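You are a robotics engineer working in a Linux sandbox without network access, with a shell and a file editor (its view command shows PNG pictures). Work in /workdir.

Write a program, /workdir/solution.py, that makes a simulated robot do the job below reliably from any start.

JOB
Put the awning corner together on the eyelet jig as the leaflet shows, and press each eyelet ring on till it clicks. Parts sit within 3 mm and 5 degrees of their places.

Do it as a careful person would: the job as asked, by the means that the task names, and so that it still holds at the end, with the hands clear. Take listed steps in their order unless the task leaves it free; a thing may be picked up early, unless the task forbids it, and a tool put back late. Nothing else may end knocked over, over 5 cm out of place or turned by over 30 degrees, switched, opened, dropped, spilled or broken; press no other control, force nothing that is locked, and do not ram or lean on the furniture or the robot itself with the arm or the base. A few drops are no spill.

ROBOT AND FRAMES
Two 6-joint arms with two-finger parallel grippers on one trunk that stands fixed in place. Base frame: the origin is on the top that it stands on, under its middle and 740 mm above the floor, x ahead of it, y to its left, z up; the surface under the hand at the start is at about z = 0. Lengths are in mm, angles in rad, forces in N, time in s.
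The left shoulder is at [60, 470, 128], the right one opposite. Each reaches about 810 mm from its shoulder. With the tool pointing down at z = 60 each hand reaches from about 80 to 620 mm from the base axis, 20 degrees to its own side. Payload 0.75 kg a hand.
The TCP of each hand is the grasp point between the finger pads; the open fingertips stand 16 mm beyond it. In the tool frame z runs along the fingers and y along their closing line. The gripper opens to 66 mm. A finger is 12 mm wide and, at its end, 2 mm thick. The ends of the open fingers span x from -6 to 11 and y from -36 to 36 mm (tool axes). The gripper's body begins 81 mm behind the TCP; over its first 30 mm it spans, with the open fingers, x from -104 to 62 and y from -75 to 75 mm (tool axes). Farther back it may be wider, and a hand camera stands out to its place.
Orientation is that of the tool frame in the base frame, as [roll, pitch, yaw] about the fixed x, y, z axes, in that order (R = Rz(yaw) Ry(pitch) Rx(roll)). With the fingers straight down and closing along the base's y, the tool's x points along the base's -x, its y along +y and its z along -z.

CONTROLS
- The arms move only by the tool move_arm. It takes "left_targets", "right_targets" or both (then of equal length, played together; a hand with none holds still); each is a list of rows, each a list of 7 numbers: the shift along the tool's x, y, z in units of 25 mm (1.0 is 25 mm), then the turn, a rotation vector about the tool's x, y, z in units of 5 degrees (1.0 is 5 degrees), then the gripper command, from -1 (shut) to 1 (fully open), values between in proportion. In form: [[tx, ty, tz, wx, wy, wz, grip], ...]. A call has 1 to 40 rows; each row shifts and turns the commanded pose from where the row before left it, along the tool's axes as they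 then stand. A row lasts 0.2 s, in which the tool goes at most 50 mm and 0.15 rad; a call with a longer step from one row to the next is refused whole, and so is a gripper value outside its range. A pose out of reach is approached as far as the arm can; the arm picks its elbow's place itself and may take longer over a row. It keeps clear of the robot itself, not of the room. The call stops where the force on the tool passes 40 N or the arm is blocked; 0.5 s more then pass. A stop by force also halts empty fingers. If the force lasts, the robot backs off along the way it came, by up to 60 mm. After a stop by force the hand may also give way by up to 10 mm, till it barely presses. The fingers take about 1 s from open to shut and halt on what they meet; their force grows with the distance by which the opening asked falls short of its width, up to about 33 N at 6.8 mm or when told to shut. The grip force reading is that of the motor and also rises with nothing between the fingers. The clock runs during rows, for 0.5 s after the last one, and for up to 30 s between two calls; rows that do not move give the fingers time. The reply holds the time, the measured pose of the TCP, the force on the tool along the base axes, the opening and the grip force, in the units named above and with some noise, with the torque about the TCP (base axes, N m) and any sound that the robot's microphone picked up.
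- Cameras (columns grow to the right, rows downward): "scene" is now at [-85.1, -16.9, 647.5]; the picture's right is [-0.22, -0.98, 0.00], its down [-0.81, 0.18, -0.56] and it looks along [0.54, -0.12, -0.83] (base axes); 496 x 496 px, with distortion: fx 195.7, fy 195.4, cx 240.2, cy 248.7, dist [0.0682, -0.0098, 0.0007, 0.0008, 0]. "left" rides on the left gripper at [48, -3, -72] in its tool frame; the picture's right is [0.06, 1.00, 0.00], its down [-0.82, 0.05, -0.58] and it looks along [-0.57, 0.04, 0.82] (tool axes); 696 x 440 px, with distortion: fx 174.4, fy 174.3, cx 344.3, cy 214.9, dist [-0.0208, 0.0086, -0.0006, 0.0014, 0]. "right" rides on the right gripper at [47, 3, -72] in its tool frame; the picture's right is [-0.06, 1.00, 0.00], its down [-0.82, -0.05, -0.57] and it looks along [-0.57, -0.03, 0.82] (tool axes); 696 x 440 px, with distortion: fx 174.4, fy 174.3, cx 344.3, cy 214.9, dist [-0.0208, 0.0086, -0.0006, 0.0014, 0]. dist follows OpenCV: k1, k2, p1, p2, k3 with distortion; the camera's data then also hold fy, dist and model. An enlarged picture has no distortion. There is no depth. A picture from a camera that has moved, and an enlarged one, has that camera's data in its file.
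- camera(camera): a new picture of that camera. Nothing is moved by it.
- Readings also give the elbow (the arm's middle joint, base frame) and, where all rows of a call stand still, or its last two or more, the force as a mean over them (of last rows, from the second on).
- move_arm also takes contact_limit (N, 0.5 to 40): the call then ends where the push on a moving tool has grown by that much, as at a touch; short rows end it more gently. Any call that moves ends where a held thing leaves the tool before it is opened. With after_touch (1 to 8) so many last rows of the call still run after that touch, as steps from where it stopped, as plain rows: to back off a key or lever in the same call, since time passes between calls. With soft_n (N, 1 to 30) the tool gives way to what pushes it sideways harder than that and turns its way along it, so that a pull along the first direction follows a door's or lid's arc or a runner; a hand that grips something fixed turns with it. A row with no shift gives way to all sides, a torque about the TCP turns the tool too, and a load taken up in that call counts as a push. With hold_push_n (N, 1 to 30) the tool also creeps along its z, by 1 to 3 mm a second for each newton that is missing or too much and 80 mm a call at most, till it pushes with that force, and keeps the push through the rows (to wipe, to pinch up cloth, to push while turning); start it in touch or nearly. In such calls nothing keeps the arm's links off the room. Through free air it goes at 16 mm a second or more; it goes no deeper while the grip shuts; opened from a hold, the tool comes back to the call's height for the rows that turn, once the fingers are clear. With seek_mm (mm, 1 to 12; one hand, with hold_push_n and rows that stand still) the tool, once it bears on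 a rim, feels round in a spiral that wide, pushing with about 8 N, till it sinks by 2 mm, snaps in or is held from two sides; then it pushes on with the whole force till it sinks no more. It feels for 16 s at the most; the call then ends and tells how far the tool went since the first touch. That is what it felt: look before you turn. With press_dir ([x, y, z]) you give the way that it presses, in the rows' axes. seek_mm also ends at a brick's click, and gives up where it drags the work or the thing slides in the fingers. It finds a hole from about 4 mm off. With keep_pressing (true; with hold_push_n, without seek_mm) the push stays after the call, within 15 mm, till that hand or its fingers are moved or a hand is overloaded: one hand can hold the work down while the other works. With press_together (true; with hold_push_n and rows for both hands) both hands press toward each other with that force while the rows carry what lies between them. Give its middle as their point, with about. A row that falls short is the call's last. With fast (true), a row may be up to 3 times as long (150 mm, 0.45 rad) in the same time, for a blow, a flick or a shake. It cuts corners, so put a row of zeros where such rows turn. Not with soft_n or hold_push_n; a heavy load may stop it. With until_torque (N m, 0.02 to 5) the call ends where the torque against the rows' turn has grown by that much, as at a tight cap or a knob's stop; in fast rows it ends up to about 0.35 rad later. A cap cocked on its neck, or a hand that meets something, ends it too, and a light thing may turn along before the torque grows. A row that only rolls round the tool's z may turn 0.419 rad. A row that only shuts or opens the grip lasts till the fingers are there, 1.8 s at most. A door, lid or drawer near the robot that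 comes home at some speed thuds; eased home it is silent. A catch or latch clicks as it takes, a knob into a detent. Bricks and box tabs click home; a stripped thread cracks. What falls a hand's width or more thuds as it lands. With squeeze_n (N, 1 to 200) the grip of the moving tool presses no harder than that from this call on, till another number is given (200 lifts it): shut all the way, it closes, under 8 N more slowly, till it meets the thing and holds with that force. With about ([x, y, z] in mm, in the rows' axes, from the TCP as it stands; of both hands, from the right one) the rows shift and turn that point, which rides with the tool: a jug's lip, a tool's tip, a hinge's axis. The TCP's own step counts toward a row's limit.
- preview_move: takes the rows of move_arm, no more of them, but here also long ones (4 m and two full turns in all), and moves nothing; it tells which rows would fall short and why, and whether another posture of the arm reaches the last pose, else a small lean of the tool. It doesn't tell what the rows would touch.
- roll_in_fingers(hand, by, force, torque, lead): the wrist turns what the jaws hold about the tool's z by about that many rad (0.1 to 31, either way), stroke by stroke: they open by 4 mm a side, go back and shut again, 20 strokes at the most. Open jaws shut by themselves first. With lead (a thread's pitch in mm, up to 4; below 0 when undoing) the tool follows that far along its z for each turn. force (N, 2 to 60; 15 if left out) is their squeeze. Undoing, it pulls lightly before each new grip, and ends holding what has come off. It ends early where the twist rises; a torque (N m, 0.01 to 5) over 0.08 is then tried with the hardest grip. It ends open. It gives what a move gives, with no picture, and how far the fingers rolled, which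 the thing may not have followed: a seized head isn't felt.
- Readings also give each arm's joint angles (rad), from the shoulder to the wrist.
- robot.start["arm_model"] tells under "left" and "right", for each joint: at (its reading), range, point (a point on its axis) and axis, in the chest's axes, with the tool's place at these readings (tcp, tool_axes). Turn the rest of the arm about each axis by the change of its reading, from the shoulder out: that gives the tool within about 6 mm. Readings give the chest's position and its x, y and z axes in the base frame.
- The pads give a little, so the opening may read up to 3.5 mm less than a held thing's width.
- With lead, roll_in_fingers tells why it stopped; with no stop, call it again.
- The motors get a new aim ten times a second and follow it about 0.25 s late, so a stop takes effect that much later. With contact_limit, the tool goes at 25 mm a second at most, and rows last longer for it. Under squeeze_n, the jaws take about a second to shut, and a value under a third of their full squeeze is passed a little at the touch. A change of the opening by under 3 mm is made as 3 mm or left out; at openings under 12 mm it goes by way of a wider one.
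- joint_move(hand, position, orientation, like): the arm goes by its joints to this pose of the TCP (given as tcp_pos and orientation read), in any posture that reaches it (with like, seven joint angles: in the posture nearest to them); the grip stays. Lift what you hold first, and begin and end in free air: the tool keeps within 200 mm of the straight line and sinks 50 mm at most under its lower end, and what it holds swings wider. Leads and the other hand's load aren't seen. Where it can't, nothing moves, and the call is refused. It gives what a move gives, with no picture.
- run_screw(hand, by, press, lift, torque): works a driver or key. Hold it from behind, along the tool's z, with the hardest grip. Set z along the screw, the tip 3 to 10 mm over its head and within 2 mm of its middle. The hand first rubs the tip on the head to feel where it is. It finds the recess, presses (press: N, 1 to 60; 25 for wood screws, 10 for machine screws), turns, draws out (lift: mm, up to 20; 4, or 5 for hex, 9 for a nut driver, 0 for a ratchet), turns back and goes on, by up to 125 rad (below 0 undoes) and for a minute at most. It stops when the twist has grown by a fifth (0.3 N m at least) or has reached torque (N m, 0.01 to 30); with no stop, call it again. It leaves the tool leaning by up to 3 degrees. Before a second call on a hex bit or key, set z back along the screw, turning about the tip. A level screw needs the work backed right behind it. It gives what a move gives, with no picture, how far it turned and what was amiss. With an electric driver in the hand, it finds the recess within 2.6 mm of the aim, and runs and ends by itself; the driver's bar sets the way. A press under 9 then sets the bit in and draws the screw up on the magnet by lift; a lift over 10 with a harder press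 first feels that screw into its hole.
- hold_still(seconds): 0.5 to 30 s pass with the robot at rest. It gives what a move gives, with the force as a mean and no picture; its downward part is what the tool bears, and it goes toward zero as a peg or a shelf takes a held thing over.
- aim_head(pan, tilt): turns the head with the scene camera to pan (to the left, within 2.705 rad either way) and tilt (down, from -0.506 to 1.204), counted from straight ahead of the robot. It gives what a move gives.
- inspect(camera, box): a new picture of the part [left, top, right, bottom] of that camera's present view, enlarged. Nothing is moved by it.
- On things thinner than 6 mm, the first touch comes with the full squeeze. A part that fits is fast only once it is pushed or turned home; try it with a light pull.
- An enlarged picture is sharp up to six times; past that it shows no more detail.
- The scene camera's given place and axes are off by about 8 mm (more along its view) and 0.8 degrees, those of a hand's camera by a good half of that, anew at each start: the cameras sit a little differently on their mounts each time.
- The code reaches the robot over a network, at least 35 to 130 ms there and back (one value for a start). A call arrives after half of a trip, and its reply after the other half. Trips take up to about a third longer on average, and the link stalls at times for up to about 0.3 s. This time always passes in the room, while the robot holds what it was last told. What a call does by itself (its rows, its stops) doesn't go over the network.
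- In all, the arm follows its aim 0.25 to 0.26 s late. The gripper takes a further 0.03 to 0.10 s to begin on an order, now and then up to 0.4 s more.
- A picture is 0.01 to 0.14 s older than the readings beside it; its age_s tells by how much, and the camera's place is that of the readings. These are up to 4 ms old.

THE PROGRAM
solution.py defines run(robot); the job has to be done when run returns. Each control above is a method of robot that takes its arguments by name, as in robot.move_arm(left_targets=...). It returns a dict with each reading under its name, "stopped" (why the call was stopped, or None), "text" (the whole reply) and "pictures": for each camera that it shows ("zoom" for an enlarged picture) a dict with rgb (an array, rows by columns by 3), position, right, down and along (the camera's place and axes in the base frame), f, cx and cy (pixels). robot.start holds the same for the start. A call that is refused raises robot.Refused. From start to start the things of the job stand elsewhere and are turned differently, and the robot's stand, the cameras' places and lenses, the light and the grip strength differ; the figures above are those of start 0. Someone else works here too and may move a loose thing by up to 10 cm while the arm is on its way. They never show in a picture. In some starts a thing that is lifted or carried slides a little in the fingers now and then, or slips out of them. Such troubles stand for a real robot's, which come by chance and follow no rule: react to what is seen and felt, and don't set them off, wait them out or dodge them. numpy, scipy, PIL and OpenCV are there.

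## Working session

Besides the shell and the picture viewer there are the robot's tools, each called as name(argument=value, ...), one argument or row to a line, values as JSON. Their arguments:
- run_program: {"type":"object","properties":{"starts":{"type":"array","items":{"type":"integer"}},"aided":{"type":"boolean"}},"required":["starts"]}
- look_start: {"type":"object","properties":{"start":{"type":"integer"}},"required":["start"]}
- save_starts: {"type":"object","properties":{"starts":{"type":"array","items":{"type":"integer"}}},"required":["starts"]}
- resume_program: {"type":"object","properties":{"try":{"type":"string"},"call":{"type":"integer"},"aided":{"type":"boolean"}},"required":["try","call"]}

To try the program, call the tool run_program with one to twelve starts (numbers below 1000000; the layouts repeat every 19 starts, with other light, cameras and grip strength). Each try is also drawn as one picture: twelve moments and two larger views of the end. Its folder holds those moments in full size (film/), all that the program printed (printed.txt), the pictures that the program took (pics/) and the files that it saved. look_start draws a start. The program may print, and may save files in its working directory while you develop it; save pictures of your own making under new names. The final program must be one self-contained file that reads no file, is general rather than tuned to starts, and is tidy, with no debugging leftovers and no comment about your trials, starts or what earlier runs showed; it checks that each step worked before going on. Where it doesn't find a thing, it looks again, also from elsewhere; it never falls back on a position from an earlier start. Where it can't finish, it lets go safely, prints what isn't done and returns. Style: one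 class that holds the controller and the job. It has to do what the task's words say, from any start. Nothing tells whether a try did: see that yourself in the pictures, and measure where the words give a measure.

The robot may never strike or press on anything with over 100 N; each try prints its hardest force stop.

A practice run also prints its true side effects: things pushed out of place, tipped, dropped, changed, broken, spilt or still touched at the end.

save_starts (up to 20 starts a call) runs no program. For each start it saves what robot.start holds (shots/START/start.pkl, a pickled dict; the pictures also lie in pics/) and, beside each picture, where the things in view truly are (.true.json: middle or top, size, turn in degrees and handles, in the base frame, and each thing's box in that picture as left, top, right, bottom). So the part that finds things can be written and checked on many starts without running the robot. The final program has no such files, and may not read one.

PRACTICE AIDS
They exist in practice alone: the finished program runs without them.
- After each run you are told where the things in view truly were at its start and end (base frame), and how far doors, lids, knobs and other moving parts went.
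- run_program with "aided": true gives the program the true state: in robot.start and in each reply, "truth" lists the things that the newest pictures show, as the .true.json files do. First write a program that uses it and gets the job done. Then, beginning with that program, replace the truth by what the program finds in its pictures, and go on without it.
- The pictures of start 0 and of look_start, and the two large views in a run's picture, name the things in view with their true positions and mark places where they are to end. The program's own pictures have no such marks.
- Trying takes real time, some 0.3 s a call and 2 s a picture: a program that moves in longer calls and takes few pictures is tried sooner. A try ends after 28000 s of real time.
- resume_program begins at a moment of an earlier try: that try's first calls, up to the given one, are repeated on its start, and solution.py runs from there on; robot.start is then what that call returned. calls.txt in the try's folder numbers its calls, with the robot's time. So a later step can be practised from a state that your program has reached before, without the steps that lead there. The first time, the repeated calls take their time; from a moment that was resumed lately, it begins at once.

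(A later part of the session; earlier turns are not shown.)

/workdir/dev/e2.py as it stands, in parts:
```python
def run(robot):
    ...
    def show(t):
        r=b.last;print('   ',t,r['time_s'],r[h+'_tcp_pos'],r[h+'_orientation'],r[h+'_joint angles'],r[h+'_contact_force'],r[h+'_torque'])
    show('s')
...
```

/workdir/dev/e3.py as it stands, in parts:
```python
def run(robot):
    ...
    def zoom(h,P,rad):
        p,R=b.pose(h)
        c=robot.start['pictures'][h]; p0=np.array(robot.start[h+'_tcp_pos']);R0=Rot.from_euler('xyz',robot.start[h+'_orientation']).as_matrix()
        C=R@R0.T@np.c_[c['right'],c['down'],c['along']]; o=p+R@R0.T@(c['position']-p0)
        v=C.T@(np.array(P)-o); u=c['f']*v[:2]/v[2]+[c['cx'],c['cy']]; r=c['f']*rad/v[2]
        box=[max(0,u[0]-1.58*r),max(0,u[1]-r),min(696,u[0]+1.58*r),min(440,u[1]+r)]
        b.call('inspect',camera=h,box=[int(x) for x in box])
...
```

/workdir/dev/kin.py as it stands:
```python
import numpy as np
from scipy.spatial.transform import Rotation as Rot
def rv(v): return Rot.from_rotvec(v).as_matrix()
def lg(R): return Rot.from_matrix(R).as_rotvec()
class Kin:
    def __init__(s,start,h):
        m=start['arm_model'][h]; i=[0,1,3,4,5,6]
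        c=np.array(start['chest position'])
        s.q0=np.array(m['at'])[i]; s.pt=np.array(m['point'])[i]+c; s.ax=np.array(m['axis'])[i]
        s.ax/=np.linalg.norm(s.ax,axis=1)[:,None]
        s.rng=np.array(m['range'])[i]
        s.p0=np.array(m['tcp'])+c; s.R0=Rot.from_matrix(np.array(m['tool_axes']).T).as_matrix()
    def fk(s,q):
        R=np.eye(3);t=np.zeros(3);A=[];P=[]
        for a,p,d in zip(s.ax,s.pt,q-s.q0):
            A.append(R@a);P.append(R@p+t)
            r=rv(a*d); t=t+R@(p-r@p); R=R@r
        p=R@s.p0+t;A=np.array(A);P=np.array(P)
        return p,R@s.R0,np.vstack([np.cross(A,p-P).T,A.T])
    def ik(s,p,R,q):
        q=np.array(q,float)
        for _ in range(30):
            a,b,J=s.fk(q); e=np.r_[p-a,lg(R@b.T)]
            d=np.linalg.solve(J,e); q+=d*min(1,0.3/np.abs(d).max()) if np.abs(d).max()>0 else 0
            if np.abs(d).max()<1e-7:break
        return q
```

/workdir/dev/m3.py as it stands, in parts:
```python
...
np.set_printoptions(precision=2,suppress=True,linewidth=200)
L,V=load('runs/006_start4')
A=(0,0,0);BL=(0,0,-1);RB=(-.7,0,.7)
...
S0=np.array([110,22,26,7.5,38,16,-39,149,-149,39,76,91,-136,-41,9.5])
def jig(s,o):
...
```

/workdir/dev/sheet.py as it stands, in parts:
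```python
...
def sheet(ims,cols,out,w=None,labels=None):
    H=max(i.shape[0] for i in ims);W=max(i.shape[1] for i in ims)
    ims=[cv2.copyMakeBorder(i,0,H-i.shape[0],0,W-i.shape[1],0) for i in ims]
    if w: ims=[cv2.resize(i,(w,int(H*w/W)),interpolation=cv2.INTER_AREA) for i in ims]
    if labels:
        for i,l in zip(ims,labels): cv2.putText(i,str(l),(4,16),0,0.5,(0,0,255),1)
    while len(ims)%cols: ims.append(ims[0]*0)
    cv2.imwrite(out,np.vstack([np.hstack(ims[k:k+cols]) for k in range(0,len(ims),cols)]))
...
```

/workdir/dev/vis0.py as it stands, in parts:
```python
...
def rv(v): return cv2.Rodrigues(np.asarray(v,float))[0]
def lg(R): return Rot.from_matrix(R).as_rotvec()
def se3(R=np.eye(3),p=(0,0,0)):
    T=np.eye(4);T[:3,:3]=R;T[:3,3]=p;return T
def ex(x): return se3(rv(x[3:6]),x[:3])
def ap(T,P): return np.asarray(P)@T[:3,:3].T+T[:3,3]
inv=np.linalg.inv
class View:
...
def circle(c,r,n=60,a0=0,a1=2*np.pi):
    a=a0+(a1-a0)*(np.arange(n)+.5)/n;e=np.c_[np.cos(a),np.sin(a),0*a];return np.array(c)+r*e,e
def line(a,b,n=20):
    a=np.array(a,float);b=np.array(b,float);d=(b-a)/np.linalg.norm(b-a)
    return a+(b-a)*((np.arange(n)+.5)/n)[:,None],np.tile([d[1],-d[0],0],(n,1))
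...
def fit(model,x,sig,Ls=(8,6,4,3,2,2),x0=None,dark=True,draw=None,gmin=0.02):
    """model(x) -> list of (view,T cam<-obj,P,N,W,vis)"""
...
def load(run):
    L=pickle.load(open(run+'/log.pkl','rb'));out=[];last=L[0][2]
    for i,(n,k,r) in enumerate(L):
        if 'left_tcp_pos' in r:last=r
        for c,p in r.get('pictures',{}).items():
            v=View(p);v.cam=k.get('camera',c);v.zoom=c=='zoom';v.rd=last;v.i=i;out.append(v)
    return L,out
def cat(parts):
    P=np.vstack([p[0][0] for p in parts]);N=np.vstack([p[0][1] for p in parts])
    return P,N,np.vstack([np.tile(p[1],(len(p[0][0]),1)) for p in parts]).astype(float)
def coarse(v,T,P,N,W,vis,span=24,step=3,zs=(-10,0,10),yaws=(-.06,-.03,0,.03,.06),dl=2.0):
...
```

View /workdir/dev/a.png

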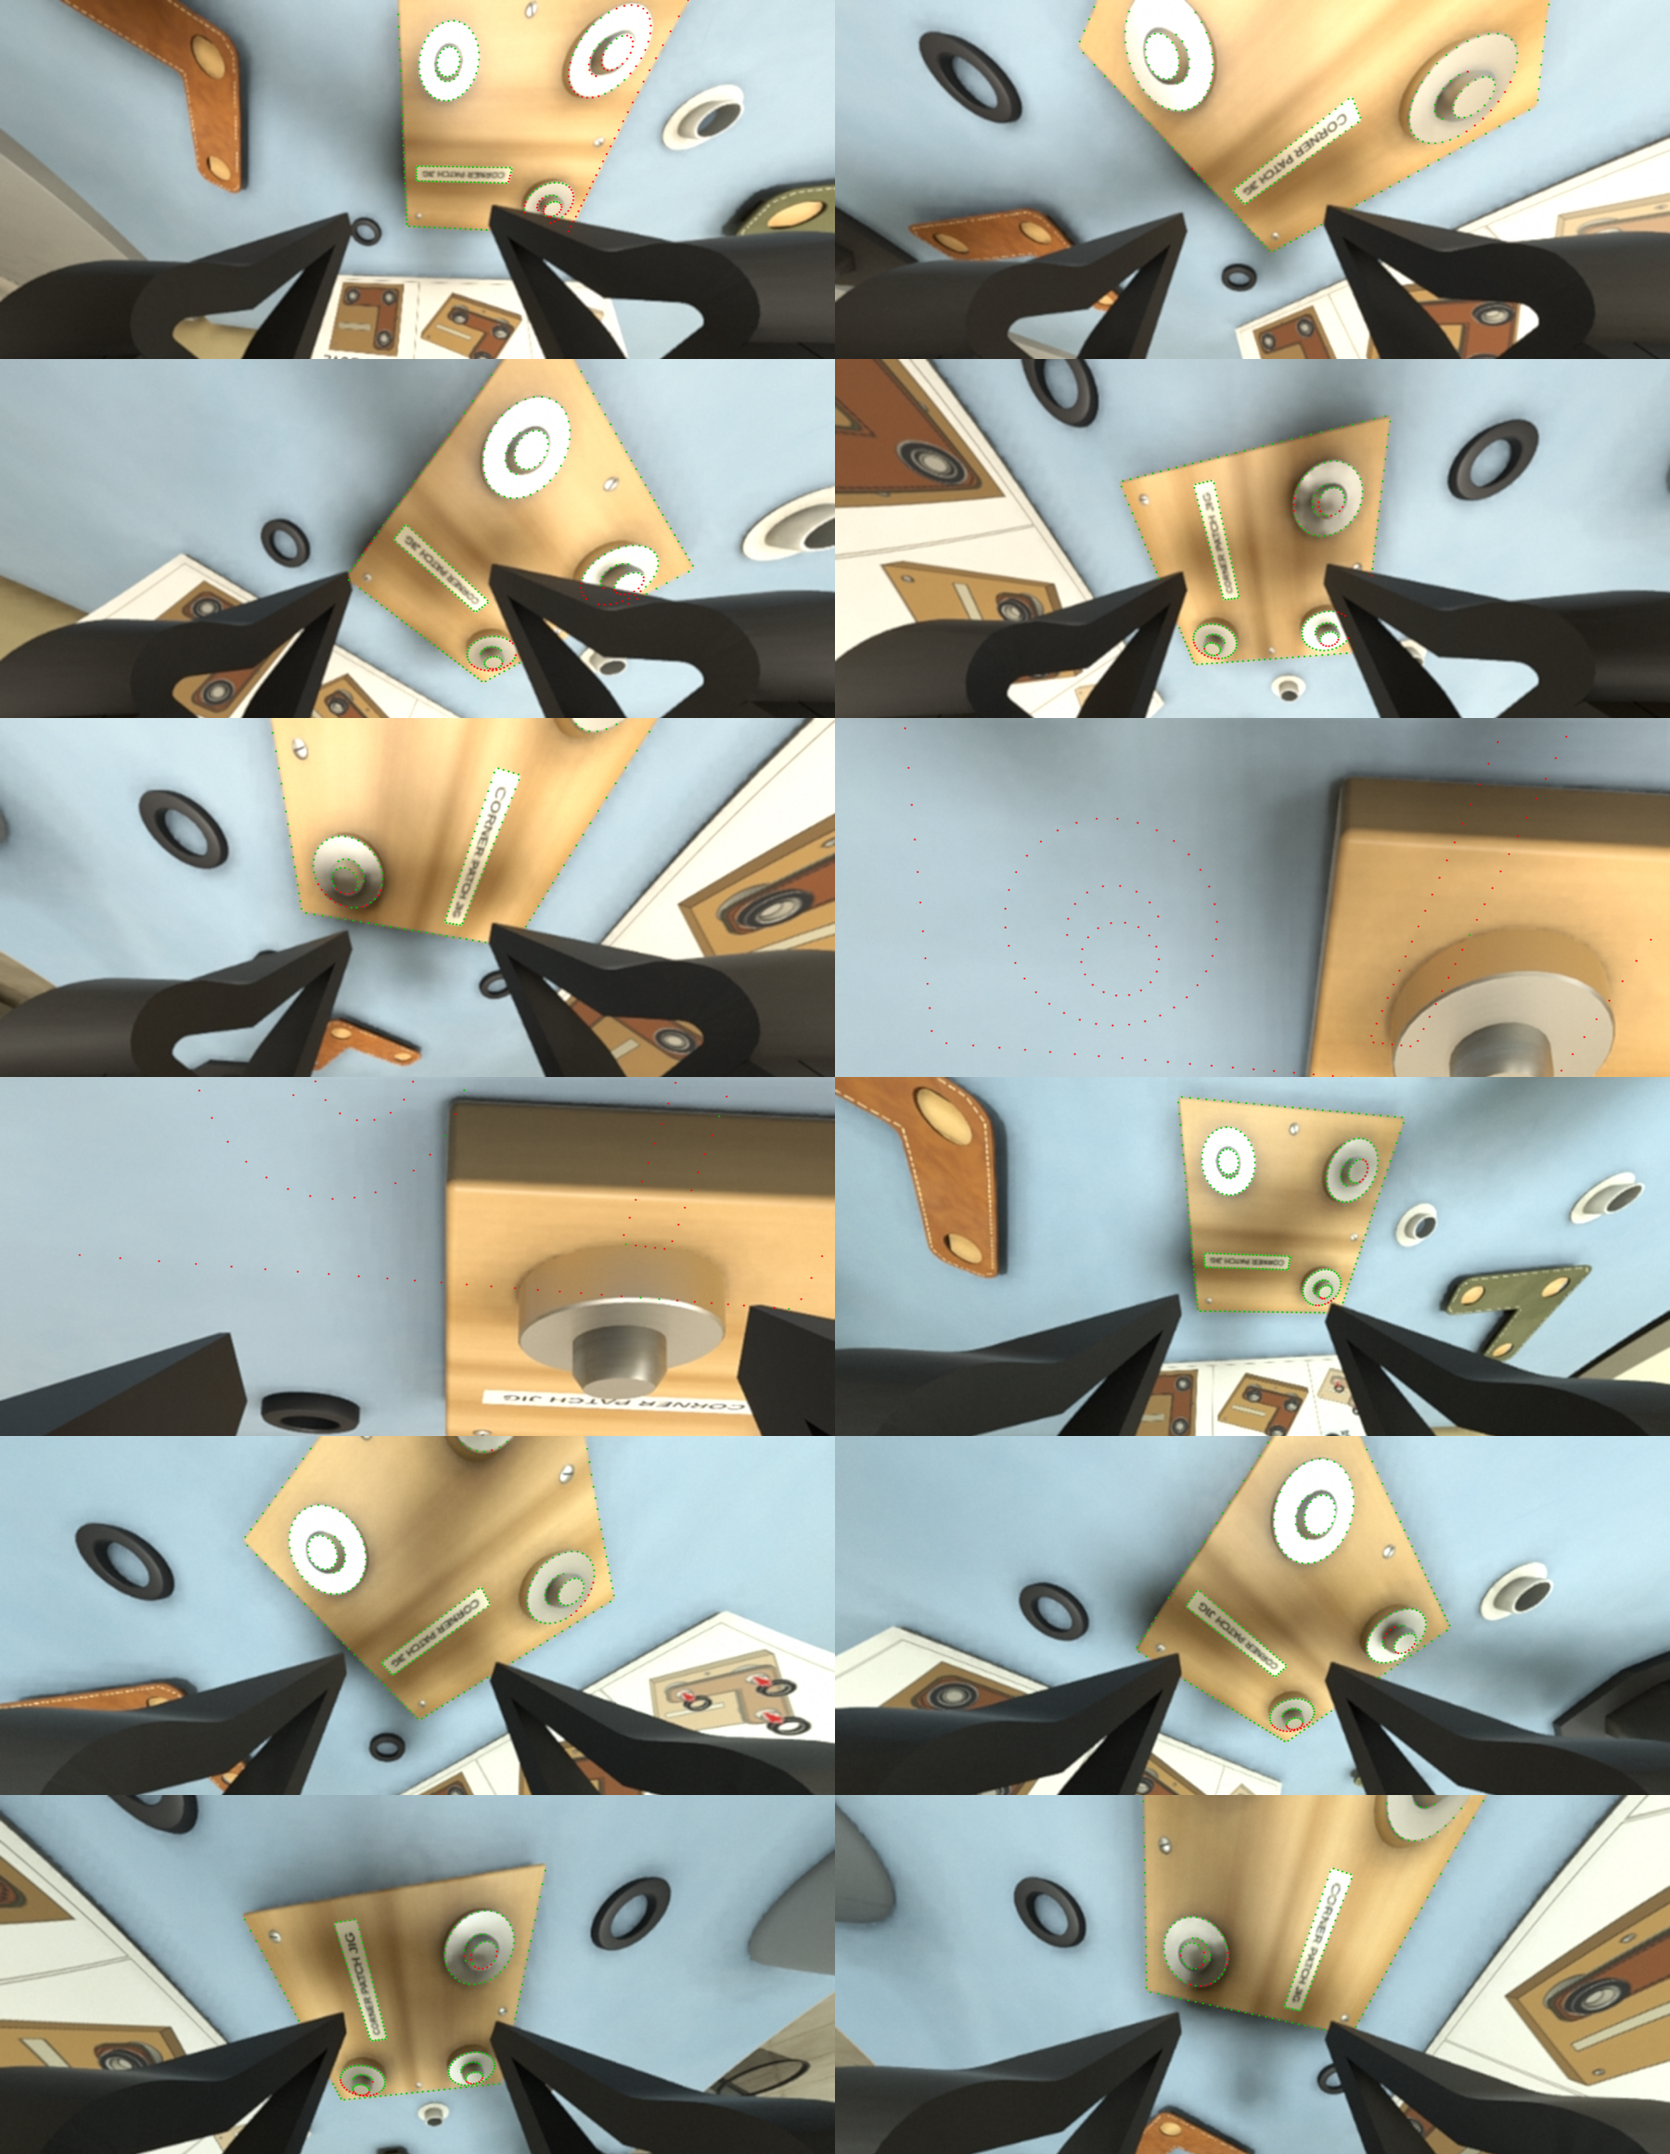

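```bash
cd /workdir; cat > dev/m4.py <<'E'
import sys,json;sys.path.insert(0,'dev')
from vis0 import *;from sheet import sheet
np.set_printoptions(precision=2,suppress=True,linewidth=200)
L,V=load('runs/006_start4')
def fv(f):
    p=json.load(open(f+'.json'));p['rgb']=cv2.imread(f+'.png')[...,::-1].copy();return View(p)
A=(0,0,0)
def patch(s,o,size,Wo,Wh):
    p,rh,rc,mi,th=s;m=(size-p)/2;z=17
    q=[(-m,m),(-m,-p-m),(mi,-p-m),(mi,-mi),(p+m,-mi),(p+m,m)];parts=[]
    for i in range(6):
        a=np.array([*q[i],z]);b=np.array([*q[(i+1)%6],z]);d=(b-a)/np.linalg.norm(b-a)
        parts.append((line(a+d*14,b-d*14,(30,8,20,20,8,30)[i]),Wo))
    for c,a in(((-m+rc,m-rc),90),((-m+rc,-p-m+rc),180),((mi-rc,-p-m+rc),270),((p+m-rc,-mi+rc),270),((p+m-rc,m-rc),0)):
        parts.append((circle([*c,z],rc,4,np.radians(a+10),np.radians(a+80)),Wo))
    for c in((0,0),(p,0),(0,-p)):
        P,N=circle([*c,z],rh,30);parts.append(((P,-N),Wh))
    P,N,W=cat(parts);f=((o-P)*N).sum(1)>0
    P[f,2]-=th
    return P,N,W,np.ones(len(P),bool)
d={}
for size,c,yaw,Wo,Wh,ids,zf in((166,(430,387),7,(-.5,0,1),(1,0,0),(37,39,41,66),'007'),(162,(270,-298),-30,(-1,0,1),(0,.5,.5),(2,4,6),'008')):
    R=rv([0,0,np.radians(yaw)]);TJ=se3(R,np.r_[c,0]+R@[-55,55,0]);S0=np.array([110,15,12,(size-110)/2,3]);use=[];T0=[]
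    for v in [v for v in V if v.i in ids]+[fv(f'runs/003_start4/pics/{zf}_zoom')]:
        T=inv(v.T)@TJ
        sc,T=coarse(v,T,*patch(S0,inv(T)[:3,3],size,Wo,Wh),span=36)
        def m(x):
            t=T@ex(x);return [(v,t,*patch(S0,inv(t)[:3,3],size,Wo,Wh))]
        r=fit(m,np.zeros(6),[10,10,10,.1,.1,.1],Ls=(12,8,6,4,3),dark=0);Tl=T@ex(r[0]);E=v.T@Tl@inv(TJ)
        print(round(sc,3),r[1:4],ap(E,TJ[:3,3])-TJ[:3,3],np.degrees(lg(E[:3,:3])))
        if r[2]>.4:use.append(v);T0.append(Tl)
    def m(x):
        out=[]
        for k,v in enumerate(use):
            t=T0[k]@ex(x[5+6*k:11+6*k]);out.append((v,t,*patch(x[:5],inv(t)[:3,3],size,Wo,Wh)))
        return out
    r=fit(m,np.r_[S0,np.zeros(6*len(use))],np.r_[[2]*5,[10,10,10,.1,.1,.1]*len(use)],Ls=(4,3,3,2,2),draw=d,dark=0)
    print(r[0][:5],r[1:4])
sheet([i[:700,200:1100] for i in d.values()],3,'dev/a.png',640)
E
time python3 dev/m4.py
```

```text
0.181 (np.float64(0.49623942774342095), np.float64(0.5596330275229358), 218) [ 3.93 -6.95  0.86] [-1.68 -1.01  1.44]
0.132 (np.float64(0.3890795954485717), np.float64(0.6461538461538462), 130) [ 3.55 -6.    0.6 ] [-0.56  0.69  2.56]
0.159 (np.float64(0.6548570996274186), np.float64(0.5164835164835165), 182) [ 4.09 -5.48  3.27] [-0.9   0.66  1.26]
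0.111 (np.float64(0.3929196417469841), np.float64(0.7127659574468085), 188) [-7.38 -6.21  1.92] [-3.04 -0.23  0.28]
0.159 (np.float64(0.7145086091746545), np.float64(0.4928909952606635), 211) [13.63 14.18 -1.98] [ 0.74 -0.54  0.56]
[109.56  13.61  15.18  28.41   2.1 ] (np.float64(0.19962853628549007), np.float64(0.8096740273396424), 951)
0.149 (np.float64(0.2827393759754451), np.float64(0.6), 190) [-7.19 27.02  7.87] [ 6.45  1.92 -4.69]
0.096 (np.float64(0.39670820276344376), np.float64(0.6153846153846154), 117) [-4.69 21.94 16.91] [ 4.56  6.97 -3.09]
0.119 (np.float64(0.3777519844499799), np.float64(0.61875), 160) [-4.78 23.37  6.65] [ 4.97  1.77 -5.3 ]
0.164 (np.float64(0.6000354048897024), np.float64(0.5502392344497608), 209) [ 15.06  14.17 -10.68] [1.64 0.02 0.62]
[109.73  13.48  14.56  26.09   1.21] (np.float64(0.15145731873860635), np.float64(0.877521613832853), 694)
real	0m6.098s
user	0m6.508s
sys	0m1.133s
```

View /workdir/dev/a.png

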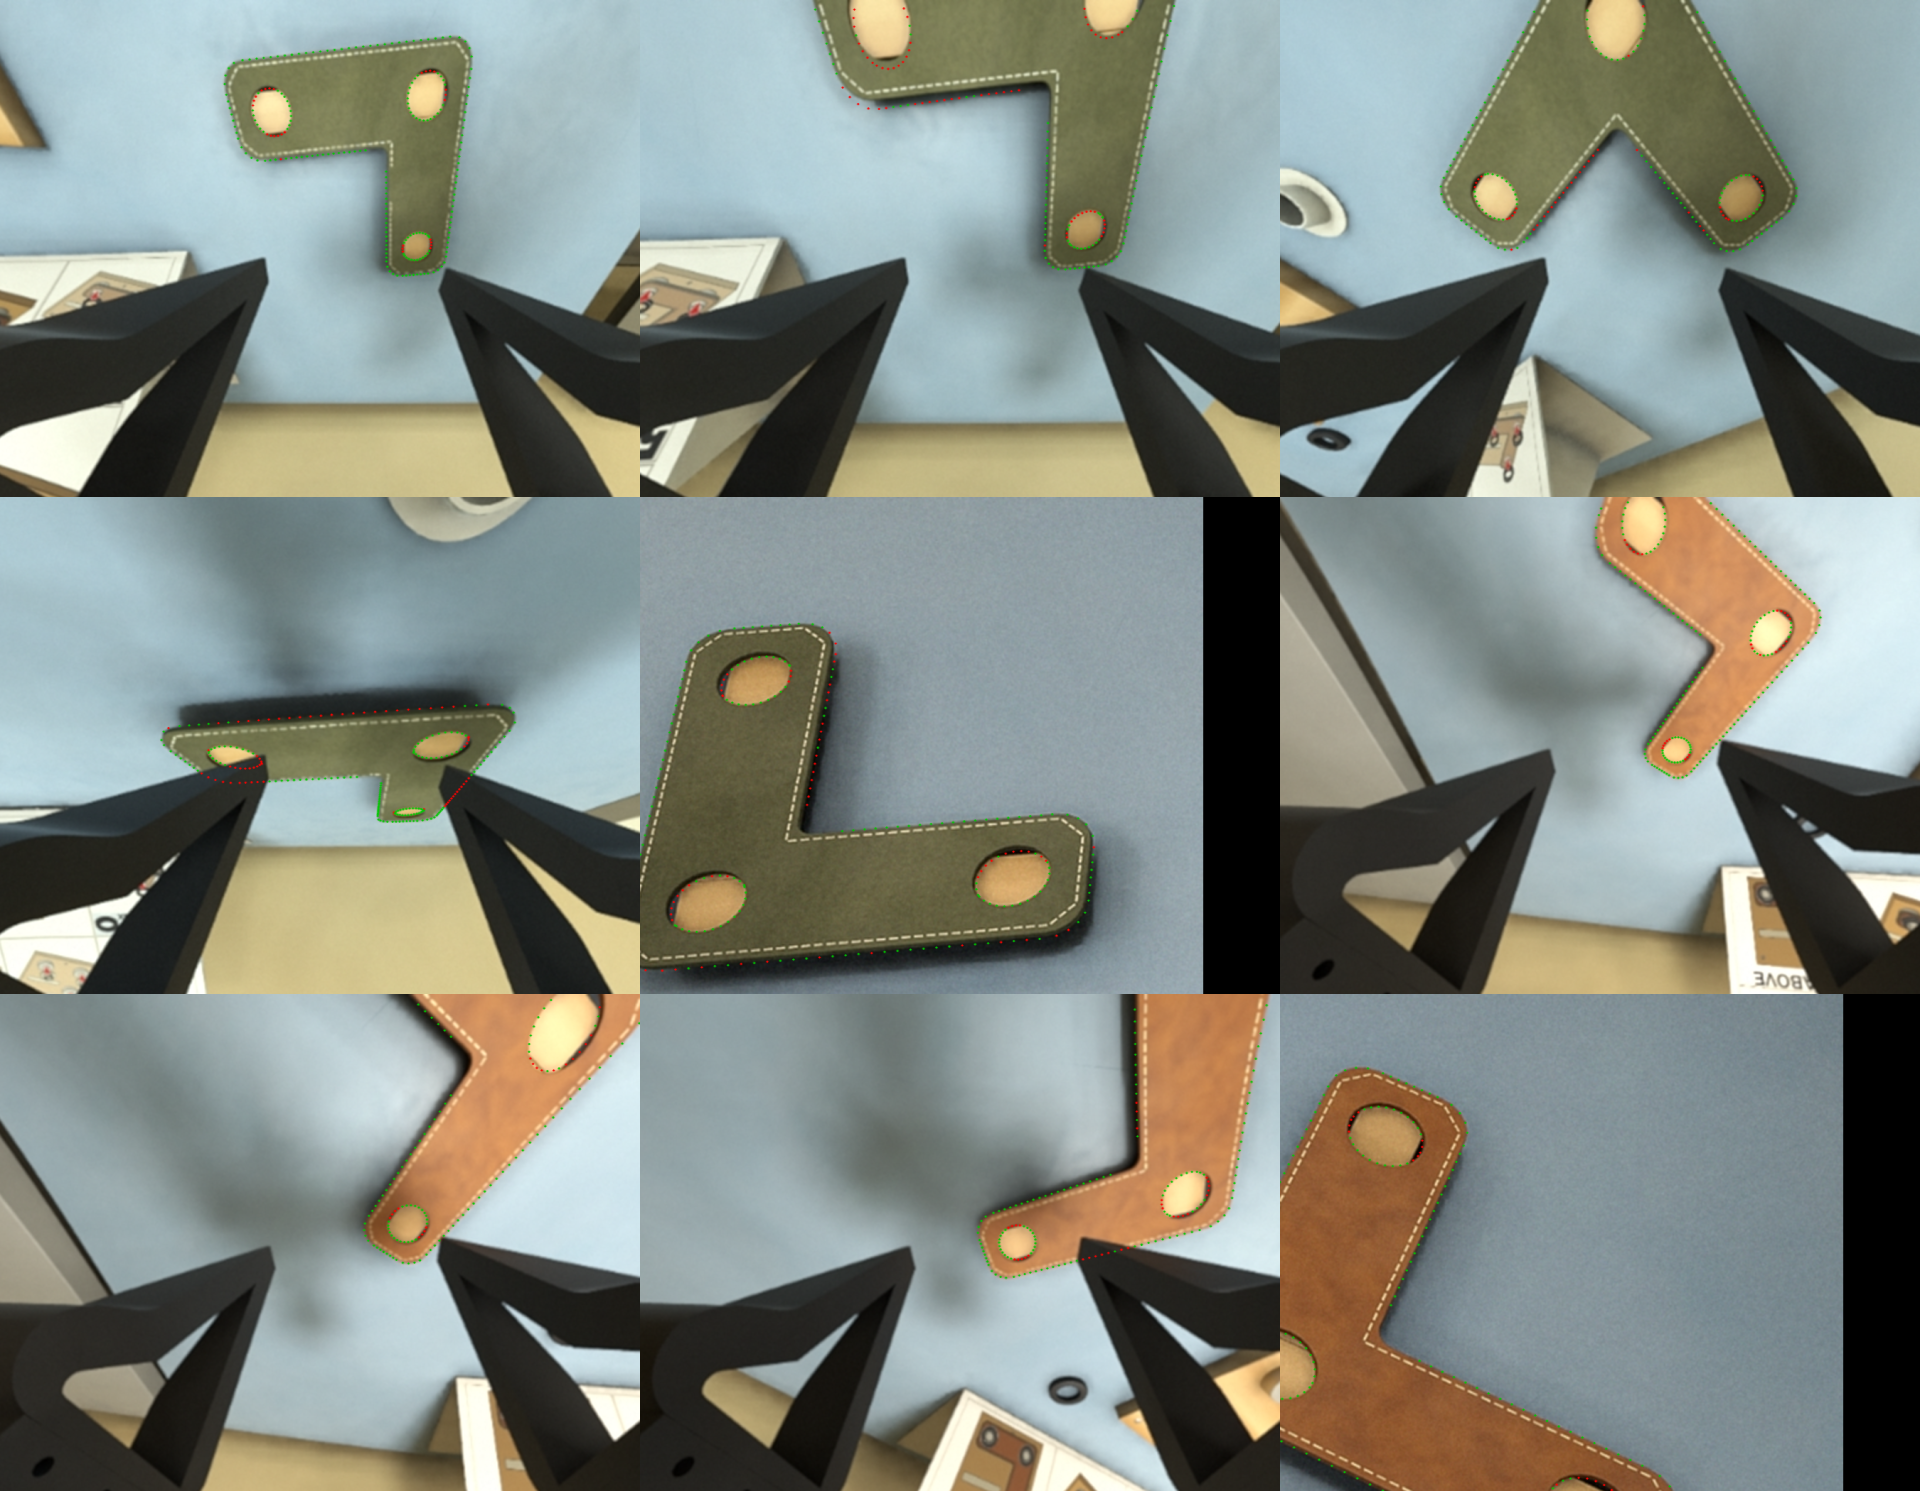

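```bash
cd /workdir; sed -i 's/^S0=.*/S0=np.array([110,22.55,28,8,39.2,16,-39.5,149.5,-149.5,39.5,77.4,92.8,-137.2,-40.8,10.1])/' dev/m3.py; cat > dev/m5.py <<'E'
import sys,json;sys.path.insert(0,'dev')
from m3 import *
L,V=load('runs/004_start4');E=se3(rv(np.radians([4.5,3,-4])),(257,121,14));prev=None
for v in V:
    if v.i==0 or v.cam=='scene' or v.zoom:continue
    T=inv(v.T)@E
    def m(x):
        t=T@ex(x);return [(v,t,*jig(S0,inv(t)[:3,3]))]
    r=fit(m,np.zeros(6),[10,10,10,.1,.1,.1],Ls=(14,10,8,6,4,3,2,2));Tl=T@ex(r[0]);E=v.T@Tl
    p=np.array(v.rd['right_tcp_pos']);tip=ap(inv(E),p)
    if v.i==9:E0=E
    print(v.i,np.array(r[1:4]),'read',p,'true',tip,'diff',tip-ap(inv(E0),p) if v.i>=9 else 0,np.degrees(lg(E[:3,:3])))
E
time python3 dev/m5.py
```

```text
4 [  0.13   0.98 305.  ] read [303.1  -1.7 193.4] true [  48.27 -111.16  191.27] diff 0 [ 4.18  3.47 -2.79]
6 [  0.14   0.99 231.  ] read [303.7   0.1 123.2] true [  50.77 -109.69  121.6 ] diff 0 [ 4.3   3.49 -4.01]
9 [  0.24   0.98 223.  ] read [303.1  -1.2  79.9] true [  50.45 -111.     78.61] diff [0. 0. 0.] [ 4.3   3.51 -4.68]
11 [  0.25   0.98 221.  ] read [303.1  -1.2  79.1] true [  50.45 -110.98   77.7 ] diff [-0.05  0.07 -0.11] [ 4.3   3.51 -4.67]
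13 [  0.25   0.98 222.  ] read [303.   -1.4  79.1] true [  50.11 -111.     77.75] diff [-0.31  0.27 -0.07] [ 4.27  3.52 -4.7 ]
15 [  0.25   0.94 227.  ] read [302.7  -2.1  79.2] true [  50.23 -112.02   77.92] diff [ 0.07 -0.04 -0.03] [ 4.28  3.51 -4.67]
17 [  0.26   0.97 221.  ] read [302.8  -2.1  79.3] true [  50.31 -112.01   78.04] diff [ 0.05 -0.04 -0.02] [ 4.28  3.52 -4.66]
19 [  0.24   0.97 216.  ] read [303.7  -2.5  79.3] true [  50.85 -112.3    77.7 ] diff [-0.34 -0.02 -0.45] [ 4.32  3.5  -4.67]
21 [  0.24   0.96 213.  ] read [304.3  -2.2  80.4] true [  51.5  -111.9    79.02] diff [-0.19 -0.04 -0.23] [ 4.31  3.51 -4.64]
23 [  0.25   0.95 214.  ] read [304.4  -2.1  80.5] true [  51.59 -111.91   79.07] diff [-0.19 -0.17 -0.27] [ 4.28  3.53 -4.64]
25 [  0.26   0.96 216.  ] read [304.5  -2.   80.6] true [  51.73 -111.86   79.21] diff [-0.13 -0.24 -0.23] [ 4.29  3.53 -4.63]
27 [  0.23   0.98 215.  ] read [304.6  -1.8  80.6] true [  51.84 -111.65   79.18] diff [-0.1  -0.23 -0.26] [ 4.27  3.53 -4.64]
29 [  0.21   0.98 213.  ] read [304.8  -1.6  80.5] true [  51.95 -111.47   79.08] diff [-0.18 -0.26 -0.25] [ 4.29  3.52 -4.64]
31 [  0.25   0.97 213.  ] read [304.5  -1.8  79.5] true [  51.46 -111.59   78.06] diff [-0.46 -0.09 -0.28] [ 4.32  3.52 -4.66]
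33 [  0.23   0.97 210.  ] read [304.5  -1.8  79.5] true [  51.49 -111.65   78.02] diff [-0.43 -0.14 -0.31] [ 4.31  3.53 -4.66]
35 [  0.26   0.95 215.  ] read [304.4  -1.9  79.4] true [  51.37 -111.77   77.94] diff [-0.46 -0.14 -0.3 ] [ 4.29  3.53 -4.67]
37 [  0.23   0.98 213.  ] read [304.2  -2.2  79.4] true [  51.52 -111.99   78.  ] diff [-0.13 -0.05 -0.25] [ 4.28  3.54 -4.7 ]
39 [  0.24   0.97 214.  ] read [304.   -2.3  80. ] true [  50.88 -111.98   78.56] diff [-0.54  0.03 -0.29] [ 4.29  3.5  -4.65]
41 [  0.21   0.95 220.  ] read [304.5  -1.4  83. ] true [  51.8  -111.16   81.55] diff [ 0.14 -0.31 -0.24] [ 4.29  3.54 -4.62]
43 [  0.22   1.   215.  ] read [304.9  -0.3  82.4] true [  51.99 -110.16   81.29] diff [-0.01 -0.38  0.16] [ 4.34  3.53 -4.6 ]
45 [  0.24   0.99 216.  ] read [304.6   0.2  82.8] true [  51.67 -109.57   81.69] diff [ 0.03 -0.3   0.22] [ 4.34  3.55 -4.6 ]
47 [  0.22   0.98 218.  ] read [304.4   0.4  82.8] true [  51.59 -109.5    81.46] diff [ 0.16 -0.41  0.02] [ 4.29  3.55 -4.61]
49 [  0.23   0.99 214.  ] read [304.5   0.7  82.8] true [  51.7  -109.18   81.49] diff [ 0.2  -0.4   0.06] [ 4.32  3.54 -4.6 ]
51 [  0.24   0.97 217.  ] read [304.5   1.1  82.4] true [  51.85 -108.51   81.45] diff [ 0.35 -0.09  0.45] [ 4.28  3.57 -4.57]
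53 [  0.21   0.95 219.  ] read [304.3   0.7  80.8] true [  51.5  -109.28   79.25] diff [ 0.07 -0.34 -0.17] [ 4.32  3.51 -4.6 ]
55 [  0.22   0.98 216.  ] read [303.4  -0.6  77.3] true [  50.59 -110.26   76.05] diff [-0.28  0.3   0.06] [ 4.3   3.51 -4.68]
57 [  0.23   0.96 213.  ] read [303.1  -1.7  75.2] true [  50.41 -111.27   73.95] diff [-0.38  0.56 -0.02] [ 4.29  3.5  -4.68]
59 [  0.25   0.93 217.  ] read [303.1  -1.8  75.2] true [  50.4  -111.47   73.89] diff [-0.39  0.47 -0.08] [ 4.3   3.46 -4.69]
61 [  0.24   0.95 214.  ] read [302.8  -2.2  75.4] true [  50.24 -112.02   74.08] diff [-0.28  0.32 -0.11] [ 4.29  3.5  -4.7 ]
63 [  0.24   0.95 214.  ] read [302.3  -3.   75.4] true [  49.62 -112.58   73.72] diff [-0.46  0.6  -0.5 ] [ 4.27  3.46 -4.7 ]
65 [  0.25   0.94 214.  ] read [302.1  -4.1  75.6] true [  49.51 -113.87   74.25] diff [-0.44  0.4  -0.24] [ 4.29  3.41 -4.72]
67 [  0.25   0.95 215.  ] read [301.5  -4.5  76.1] true [  48.9  -114.24   74.66] diff [-0.46  0.45 -0.33] [ 4.29  3.41 -4.72]
69 [  0.25   0.95 215.  ] read [301.6  -4.4  76.5] true [  49.03 -114.14   75.1 ] diff [-0.39  0.41 -0.28] [ 4.3   3.41 -4.72]
71 [  0.24   0.97 215.  ] read [301.8  -4.3  76.9] true [  49.08 -113.94   75.31] diff [-0.51  0.47 -0.48] [ 4.31  3.43 -4.71]
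73 [  0.25   0.96 213.  ] read [302.   -3.9  76.8] true [  49.15 -113.68   75.26] diff [-0.61  0.32 -0.41] [ 4.3   3.43 -4.73]
75 [  0.21   0.94 218.  ] read [302.3  -3.3  77.1] true [  49.53 -113.01   75.7 ] diff [-0.47  0.34 -0.23] [ 4.29  3.44 -4.72]
77 [  0.25   0.97 214.  ] read [302.6  -2.8  77.1] true [  50.05 -112.5    75.75] diff [-0.2   0.34 -0.17] [ 4.29  3.48 -4.71]
79 [  0.24   0.95 220.  ] read [303.   -2.4  77.1] true [  50.42 -112.09   75.74] diff [-0.2   0.31 -0.17] [ 4.3   3.5  -4.71]
81 [  0.24   0.96 214.  ] read [302.9  -2.2  75.8] true [  50.29 -112.06   74.56] diff [-0.3   0.25 -0.03] [ 4.3   3.51 -4.69]
83 [  0.23   0.97 207.  ] read [302.4  -2.8  73.6] true [  49.69 -112.75   72.11] diff [-0.59  0.36 -0.31] [ 4.31  3.45 -4.73]
85 [  0.24   0.95 188.  ] read [302.2  -3.1  73.8] true [  49.54 -113.     72.41] diff [-0.56  0.41 -0.22] [ 4.31  3.44 -4.75]
87 [  0.28   0.97 153.  ] read [302.2  -3.2  74. ] true [  49.47 -112.98   72.74] diff [-0.62  0.51 -0.1 ] [ 4.37  3.53 -4.71]
89 [  0.21   0.93 153.  ] read [301.8  -4.   74.3] true [  49.03 -113.74   73.12] diff [-0.71  0.56 -0.05] [ 4.32  3.5  -4.72]
real	0m11.489s
user	0m11.239s
sys	0m0.389s
```

```bash
cd /workdir; cat > dev/m6.py <<'E'
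import sys,json;sys.path.insert(0,'dev')
from m3 import *
from kin import Kin
from scipy.optimize import least_squares
src=open('dev/m4.py').read();exec(src[src.index('def patch'):src.index('d={}')])
obs={'left':[],'right':[]}
def add(v,name,TJ,mod,ini,dark=True):
    T=inv(v.T)@ini@TJ
    sc,T=coarse(v,T,*mod(inv(T)[:3,3]),span=15)
    def m(x):
        t=T@ex(x);return [(v,t,*mod(inv(t)[:3,3]))]
    r=fit(m,np.zeros(6),[10,10,10,.1,.1,.1],Ls=(12,8,6,4,3,2,2),dark=dark);T=T@ex(r[0])
    print(v.i,v.cam,name,np.array(r[1:4]))
    if r[2]>.8:obs[v.cam].append((v.rd,v.T,name,T,r[4]))
def about(p,deg,t): R=rv(np.radians(deg));return se3(R,np.array(p)+t-R@p)
TJ=se3(p=(262,105,0));jm=lambda o:jig(S0,o)
L2,V2=load('runs/004_start4')
for v in V2:
    if v.i in(4,6,9):add(v,'jig',TJ,jm,about([262,105,0],[4.3,3.4,-4],[-5,16,14]))
for v in V:
    if v.zoom or v.i==0:continue
    if v.i in(10,12,14,16,18,20,22,25):add(v,'jig',TJ,jm,about([262,105,0],[4.3,3.4,-4],[-5,16,14]))
    if v.i in(43,45,47,49,51,53,55):add(v,'jig',TJ,jm,about([262,105,0],[-2.5,0,.7],[-3,-12,2]))
    for size,c,yaw,Wo,Wh,ids,E in((166,(430,387),7,(-.5,0,1),(1,0,0),(37,39,41,66),([-1,0,1.3],[4,-6,1])),(162,(270,-298),-30,(-1,0,1),(0,.5,.5),(2,4,6),([5,2,-5],[-5,24,7]))):
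        R=rv([0,0,np.radians(yaw)]);TP=se3(R,np.r_[c,0]+R@[-55,55,0])
        if v.i in ids:add(v,str(size),TP,lambda o:patch([110,13.7,15,(size-110)/2,1.5],o,size,Wo,Wh),about(TP[:3,3],*E),0)
pickle.dump(obs,open('dev/obs.pkl','wb'))
E
cat > dev/m7.py <<'E'
import sys;sys.path.insert(0,'dev')
from vis0 import *;from kin import Kin
from scipy.optimize import least_squares
np.set_printoptions(precision=2,suppress=True,linewidth=200)
obs=pickle.load(open('dev/obs.pkl','rb'));st=pickle.load(open('shots/4/start.pkl','rb'))
for sag in (1e-6,1):
  def res(x,show=False):
    out=[]
    for k,h in enumerate(obs):
        K=Kin(st,h);th=x[9+16*k:25+16*k]
        for rd,Tc,name,T,sd in obs[h]:
            p=np.array(rd[h+'_tcp_pos']);R=Rot.from_euler('xyz',rd[h+'_orientation']).as_matrix()
            q=np.array(rd[h+'_joint angles'])[[0,1,3,4,5,6]]
            p0,R0,J=K.fk(q)
            p1,R1,_=K.fk(q+th[:6]+np.r_[0,th[12:16]*-J[2,1:5]/500,0])
            Tt=se3(R1,p1)@inv(se3(R0,p0))@Tc@ex(th[6:12])@T
            i=['jig','166','162'].index(name);o=x[3*i:3*i+3]
            c={'jig':(262,105,0),'166':(430,387,7),'162':(270,-298,-30)}[name]
            Rz=rv([0,0,np.radians(c[2])+o[2]]);To=se3(Rz,np.r_[c[:2]+o[:2],0]+(Rz@[-55,55,0] if i else 0))
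            m=np.array([55,-55,20]);e=np.r_[ap(Tt,m)-ap(To,m),np.degrees(lg(Tt[:3,:3]@Rz.T))]
            out.append(e/[1,1,1,.4,.4,.4])
            if show:print(h,name,p,e)
        out.append(th/np.r_[[.05]*6,[5]*3,[.01]*3,[.03*sag]*4])
        if show:print(np.degrees(th[:6]),th[6:9],np.degrees(th[9:12]),np.degrees(th[12:]))
    out.append(x[:9]/[30,30,.1,.4,.4,.005,.4,.4,.005])
    return np.concatenate(out)
  r=least_squares(res,np.zeros(41),x_scale=np.r_[[10,10,.1]*3,([.05]*6+[5]*3+[.01]*7)*2],loss='soft_l1');res(r.x,True);print(r.x[:9],r.cost)
E
python3 dev/m6.py | tr '\n' ';'; python3 dev/m7.py
```

```text
4 right jig [  0.13   0.98 305.  ];6 right jig [  0.14   0.99 231.  ];9 right jig [  0.24   0.98 223.  ];2 right 162 [  0.21   0.87 192.  ];4 right 162 [  0.18   0.85 123.  ];6 right 162 [  0.22   0.81 156.  ];10 right jig [  0.14   1.   134.  ];12 right jig [  0.12   0.96 298.  ];14 right jig [  0.13   0.97 244.  ];16 right jig [  0.15   0.91 311.  ];18 right jig [  0.14   0.95 320.  ];20 right jig [  0.13   0.95 183.  ];22 right jig [  0.23   0.77 163.  ];25 right jig [  0.57   0.59 110.  ];37 left 166 [  0.21   0.82 224.  ];39 left 166 [  0.28   0.83 136.  ];41 left 166 [  0.22   0.79 175.  ];43 left jig [  0.19   0.8  197.  ];45 left jig [  0.33   0.7  142.  ];47 left jig [  0.12   0.96 354.  ];49 left jig [  0.1    0.97 272.  ];51 left jig [  0.14   0.93 329.  ];53 left jig [  0.13   0.91 297.  ];55 left jig [  0.13   0.97 203.  ];66 left 166 [  0.27   0.88 178.  ];left 166 [446.5 377.9 168.9] [-1.21  0.18 -0.86  0.2   0.58 -0.02]
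left 166 [476.4 377.8 118.4] [-0.84  0.37 -2.24  0.89  0.73  0.25]
left jig [282.2 299.2 168.4] [-0.19  0.17  4.29  0.18 -0.24  0.05]
left jig [327.1   0.9 193.8] [ 1.01 -0.84  1.26 -0.34  0.09  0.02]
left jig [328.9  -0.8 116.4] [ 0.05  0.02 -0.36 -0.16  0.01  0.05]
left jig [329.2  -0.8 117.7] [-0.09  0.36  0.01 -0.05  0.12  0.01]
left jig [303.5   0.8 115.6] [-0.33 -0.17 -0.01  0.01  0.19  0.02]
left jig [302.2 -27.  125.3] [ 0.21 -0.2  -0.4  -0.08  0.26  0.03]
left 166 [332.4 381.1  59.1] [ 0.12 -1.41  2.37  0.2  -0.16  0.14]
[ 0.18  0.98 -1.32 -0.99  2.47 -0.8 ] [-2.9  -2.91  4.35] [-0.06  0.25  0.26] [-0.  0.  0.  0.]
right jig [303.1  -1.7 193.4] [-0.44 -1.62  0.18 -0.25  0.17 -0.03]
right jig [303.7   0.1 123.2] [-0.33  0.18  0.21 -0.19  0.02 -0.07]
right jig [303.1  -1.2  79.9] [-0.11  1.12 -0.23 -0.2   0.03 -0.05]
right 162 [ 282.5 -301.4  168.2] [-0.52 -0.88  0.58  1.36  0.34 -0.09]
right 162 [ 326.6 -301.6  118.2] [ 0.52 -0.28 -0.21  0.87  0.23  0.09]
right 162 [ 329.2 -294.3  118.7] [ 0.6  -0.15 -0.37  0.57  0.58  0.17]
right jig [ 418.3 -100.8  146. ] [ 1.23 -0.29 -0.46 -0.41 -0.28 -0.06]
right jig [333.1  -1.9 193.9] [ 6.89 10.71 17.38  2.39 -1.4   0.11]
right jig [333.1  -2.4 111.2] [-0.12  0.05 -0.26 -0.07  0.01 -0.02]
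right jig [331.6  -5.  112.8] [-0.59 -0.3  -0.31 -0.07 -0.04 -0.02]
right jig [305.5  23.5 121.1] [-0.79 -0.36 -0.46 -0.02  0.06  0.01]
right jig [300.9  -3.6 112.9] [-0.06  0.29  0.38  0.14  0.24 -0.03]
[ 1.37  1.44 -2.34 -4.66  2.92 -2.44] [-1.67  0.79  2.94] [-0.38 -0.41 -0.39] [ 0. -0. -0.  0.]
[-3.01 -1.36 -0.   -0.24 -0.05  0.    0.08 -0.19  0.  ] 71.66250604576688
left 166 [446.5 377.9 168.9] [-0.96  0.08 -1.66  0.18  0.7  -0.03]
left 166 [476.4 377.8 118.4] [-0.57  0.32 -2.93  0.86  0.81  0.24]
left jig [282.2 299.2 168.4] [-0.19  0.3   2.54  0.34 -0.03  0.05]
left jig [327.1   0.9 193.8] [ 1.   -0.76  1.28 -0.39  0.02  0.02]
left jig [328.9  -0.8 116.4] [ 0.08 -0.03 -0.25 -0.26 -0.    0.05]
left jig [329.2  -0.8 117.7] [-0.1   0.26  0.17 -0.04  0.02  0.01]
left jig [303.5   0.8 115.6] [-0.31 -0.35  0.09  0.1   0.12  0.02]
left jig [302.2 -27.  125.3] [ 0.23 -0.22 -0.24 -0.18  0.31  0.04]
left 166 [332.4 381.1  59.1] [ 0.19 -1.06  0.91  0.36  0.04  0.19]
[ 0.18  1.83 -1.53 -0.99  2.58 -0.8 ] [-2.67 -3.    4.02] [-0.14  0.2   0.22] [-0.67 -0.02  0.37  0.45]
right jig [303.1  -1.7 193.4] [-0.64 -1.98 -0.06 -0.29  0.19 -0.03]
right jig [303.7   0.1 123.2] [-0.32  0.18  0.22 -0.2   0.02 -0.07]
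right jig [303.1  -1.2  79.9] [-0.03  1.24 -0.24 -0.2   0.03 -0.06]
right 162 [ 282.5 -301.4  168.2] [-0.27 -0.79  0.93  1.42  0.25 -0.09]
right 162 [ 326.6 -301.6  118.2] [ 0.4  -0.47 -0.26  0.87  0.22  0.09]
right 162 [ 329.2 -294.3  118.7] [ 0.48 -0.29 -0.42  0.57  0.57  0.17]
right jig [ 418.3 -100.8  146. ] [ 1.28 -0.17 -0.25 -0.39 -0.3  -0.07]
right jig [333.1  -1.9 193.9] [ 6.5  10.09 16.73  2.3  -1.34  0.11]
right jig [333.1  -2.4 111.2] [-0.11  0.04 -0.25 -0.08  0.02 -0.03]
right jig [331.6  -5.  112.8] [-0.62 -0.28 -0.34 -0.06 -0.04 -0.02]
right jig [305.5  23.5 121.1] [-0.85 -0.3  -0.46 -0.    0.06  0.01]
right jig [300.9  -3.6 112.9] [-0.06  0.28  0.42  0.14  0.25 -0.04]
[ 1.35  1.19 -0.98 -4.64  3.1  -2.47] [-1.64  0.22  3.82] [-0.39 -0.42 -0.39] [ 0.21 -2.58 -0.06  0.22]
[-2.91 -1.57 -0.   -0.18 -0.06  0.    0.09 -0.25  0.  ] 69.76300273694002
```

```bash
cd /workdir; cat > dev/m8.py <<'E'
import sys,json;sys.path.insert(0,'dev')
from m3 import *
for v in V:
    if v.i in (10,12,14,47): print(v.i,v.rd['time_s'],v.rd[v.cam+'_tcp_pos'],v.rd[v.cam+'_orientation'],v.rd[v.cam+'_joint angles'],v.T[:3,3],L[v.i][2]['pictures'][v.cam]['age_s'],L[v.i][2]['text'])
obs=pickle.load(open('dev/obs.pkl','rb'))
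for rd,Tc,name,T,sd in obs['right']:
    if name=='jig':print(rd['right_tcp_pos'],Tc[:3,3],inv(T)[:3,3],sd)
E
python3 dev/m8.py; sed -n 5,9p runs/006_start4/printed.txt; sed -n 8,16p runs/006_start4/calls.txt; cat runs/006_start4/pics/014_right.json
```

```text
10 11.3 [418.3, -100.8, 146.0] [-3.124, 0.0, 3.138] [0.805, 0.593, 0.0, 0.969, -0.012, 1.592, 0.808] [370.1 -97.1 218.3] 0.053 taken
12 12.9 [333.1, -1.9, 193.9] [-3.126, 0.007, -3.138] [1.047, 0.871, 0.0, 0.295, -0.014, 1.984, 1.037] [284.2   1.2 266.1] 0.043 taken
14 15.1 [333.1, -2.4, 111.2] [-3.119, 0.021, 2.452] [1.049, 0.744, 0.0, 0.822, -0.016, 1.604, 1.737] [297.7  31.8 182.5] 0.053 taken
47 55.5 [327.1, 0.9, 193.8] [3.124, -0.007, 3.14] [1.054, 0.864, 0.0, 0.311, -0.002, 1.986, 1.051] [280.   -3.5 266.7] 0.047 taken
[303.1, -1.7, 193.4] [254.6   2.5 265.6] [  -4.79 -104.34  259.97] [0.06 0.07 0.16 0.   0.   0.  ]
[303.7, 0.1, 123.2] [255.6   5.1 195.7] [  -2.07 -102.92  190.57] [0.06 0.05 0.09 0.   0.   0.  ]
[303.1, -1.2, 79.9] [254.5   3.  151.7] [  -2.85 -105.7   146.91] [0.04 0.04 0.06 0.   0.   0.  ]
[418.3, -100.8, 146.0] [370.1 -97.1 218.3] [ 113.56 -204.19  213.97] [0.12 0.26 0.51 0.   0.   0.  ]
[333.1, -1.9, 193.9] [284.2   1.2 266.1] [  22.03 -107.76  246.2 ] [0.07 0.07 0.14 0.   0.   0.  ]
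[333.1, -2.4, 111.2] [297.7  31.8 182.5] [ 35.95 -75.91 176.38] [0.05 0.05 0.16 0.   0.   0.  ]
[331.6, -5.0, 112.8] [293.  -30.9 186.6] [  37.88 -135.16  184.53] [0.05 0.06 0.1  0.   0.   0.  ]
[305.5, 23.5, 121.1] [293.3 -21.5 194.7] [  37.26 -122.69  194.68] [0.07 0.05 0.14 0.   0.   0.  ]
[300.9, -3.6, 112.9] [294.3  45.8 183.9] [ 29.38 -59.41 177.76] [0.09 0.08 0.25 0.   0.   0.  ]
9 right cmd [ 420. -100.  150.] err [-1.7 -0.8 -4. ] rot [-1.01  0.   -0.21] F [-3.4, -3.9, -2.0] gap 65.9 0.1 t 11.3 None []
11 right cmd [330.   0. 200.] err [ 3.1 -1.9 -6.1] rot [-0.89 -0.4   0.2 ] F [-1.3, -3.7, -1.8] gap 65.9 0.1 t 12.9 None []
13 right cmd [330.   0. 130.] err [  3.1  -2.4 -18.8] rot [-1.76 -0.1   0.48] F [5.0, 7.8, 1.8] gap 65.9 0.0 t 15.1 None []
15 right cmd [330.   0. 130.] err [  1.6  -5.  -17.2] rot [-2.23  0.38 -0.07] F [-1.4, -2.8, -1.7] gap 65.9 0.2 t 18.5 None []
17 right cmd [300.  30. 130.] err [ 5.5 -6.5 -8.9] rot [-1.27 -0.27 -0.49] F [-3.4, -7.2, -1.9] gap 65.9 0.0 t 20.7 None []
8 8.7 s camera
9 11.3 s move_arm
10 11.3 s camera
11 12.9 s move_arm
12 12.9 s camera
13 15.1 s move_arm
14 15.2 s camera
15 18.5 s move_arm
16 18.6 s camera
{"position": [284.2, 1.2, 266.1], "right": [0.0572, 0.9983, -0.0158], "down": [0.8126, -0.0373, 0.5816], "along": [0.58, -0.0462, -0.8133], "f": 174.4, "cx": 344.3, "cy": 214.9, "fy": 174.3, "dist": [-0.0208, 0.0086, -0.0006, 0.0014, 0], "model": "radial", "age_s": 0.043}
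```

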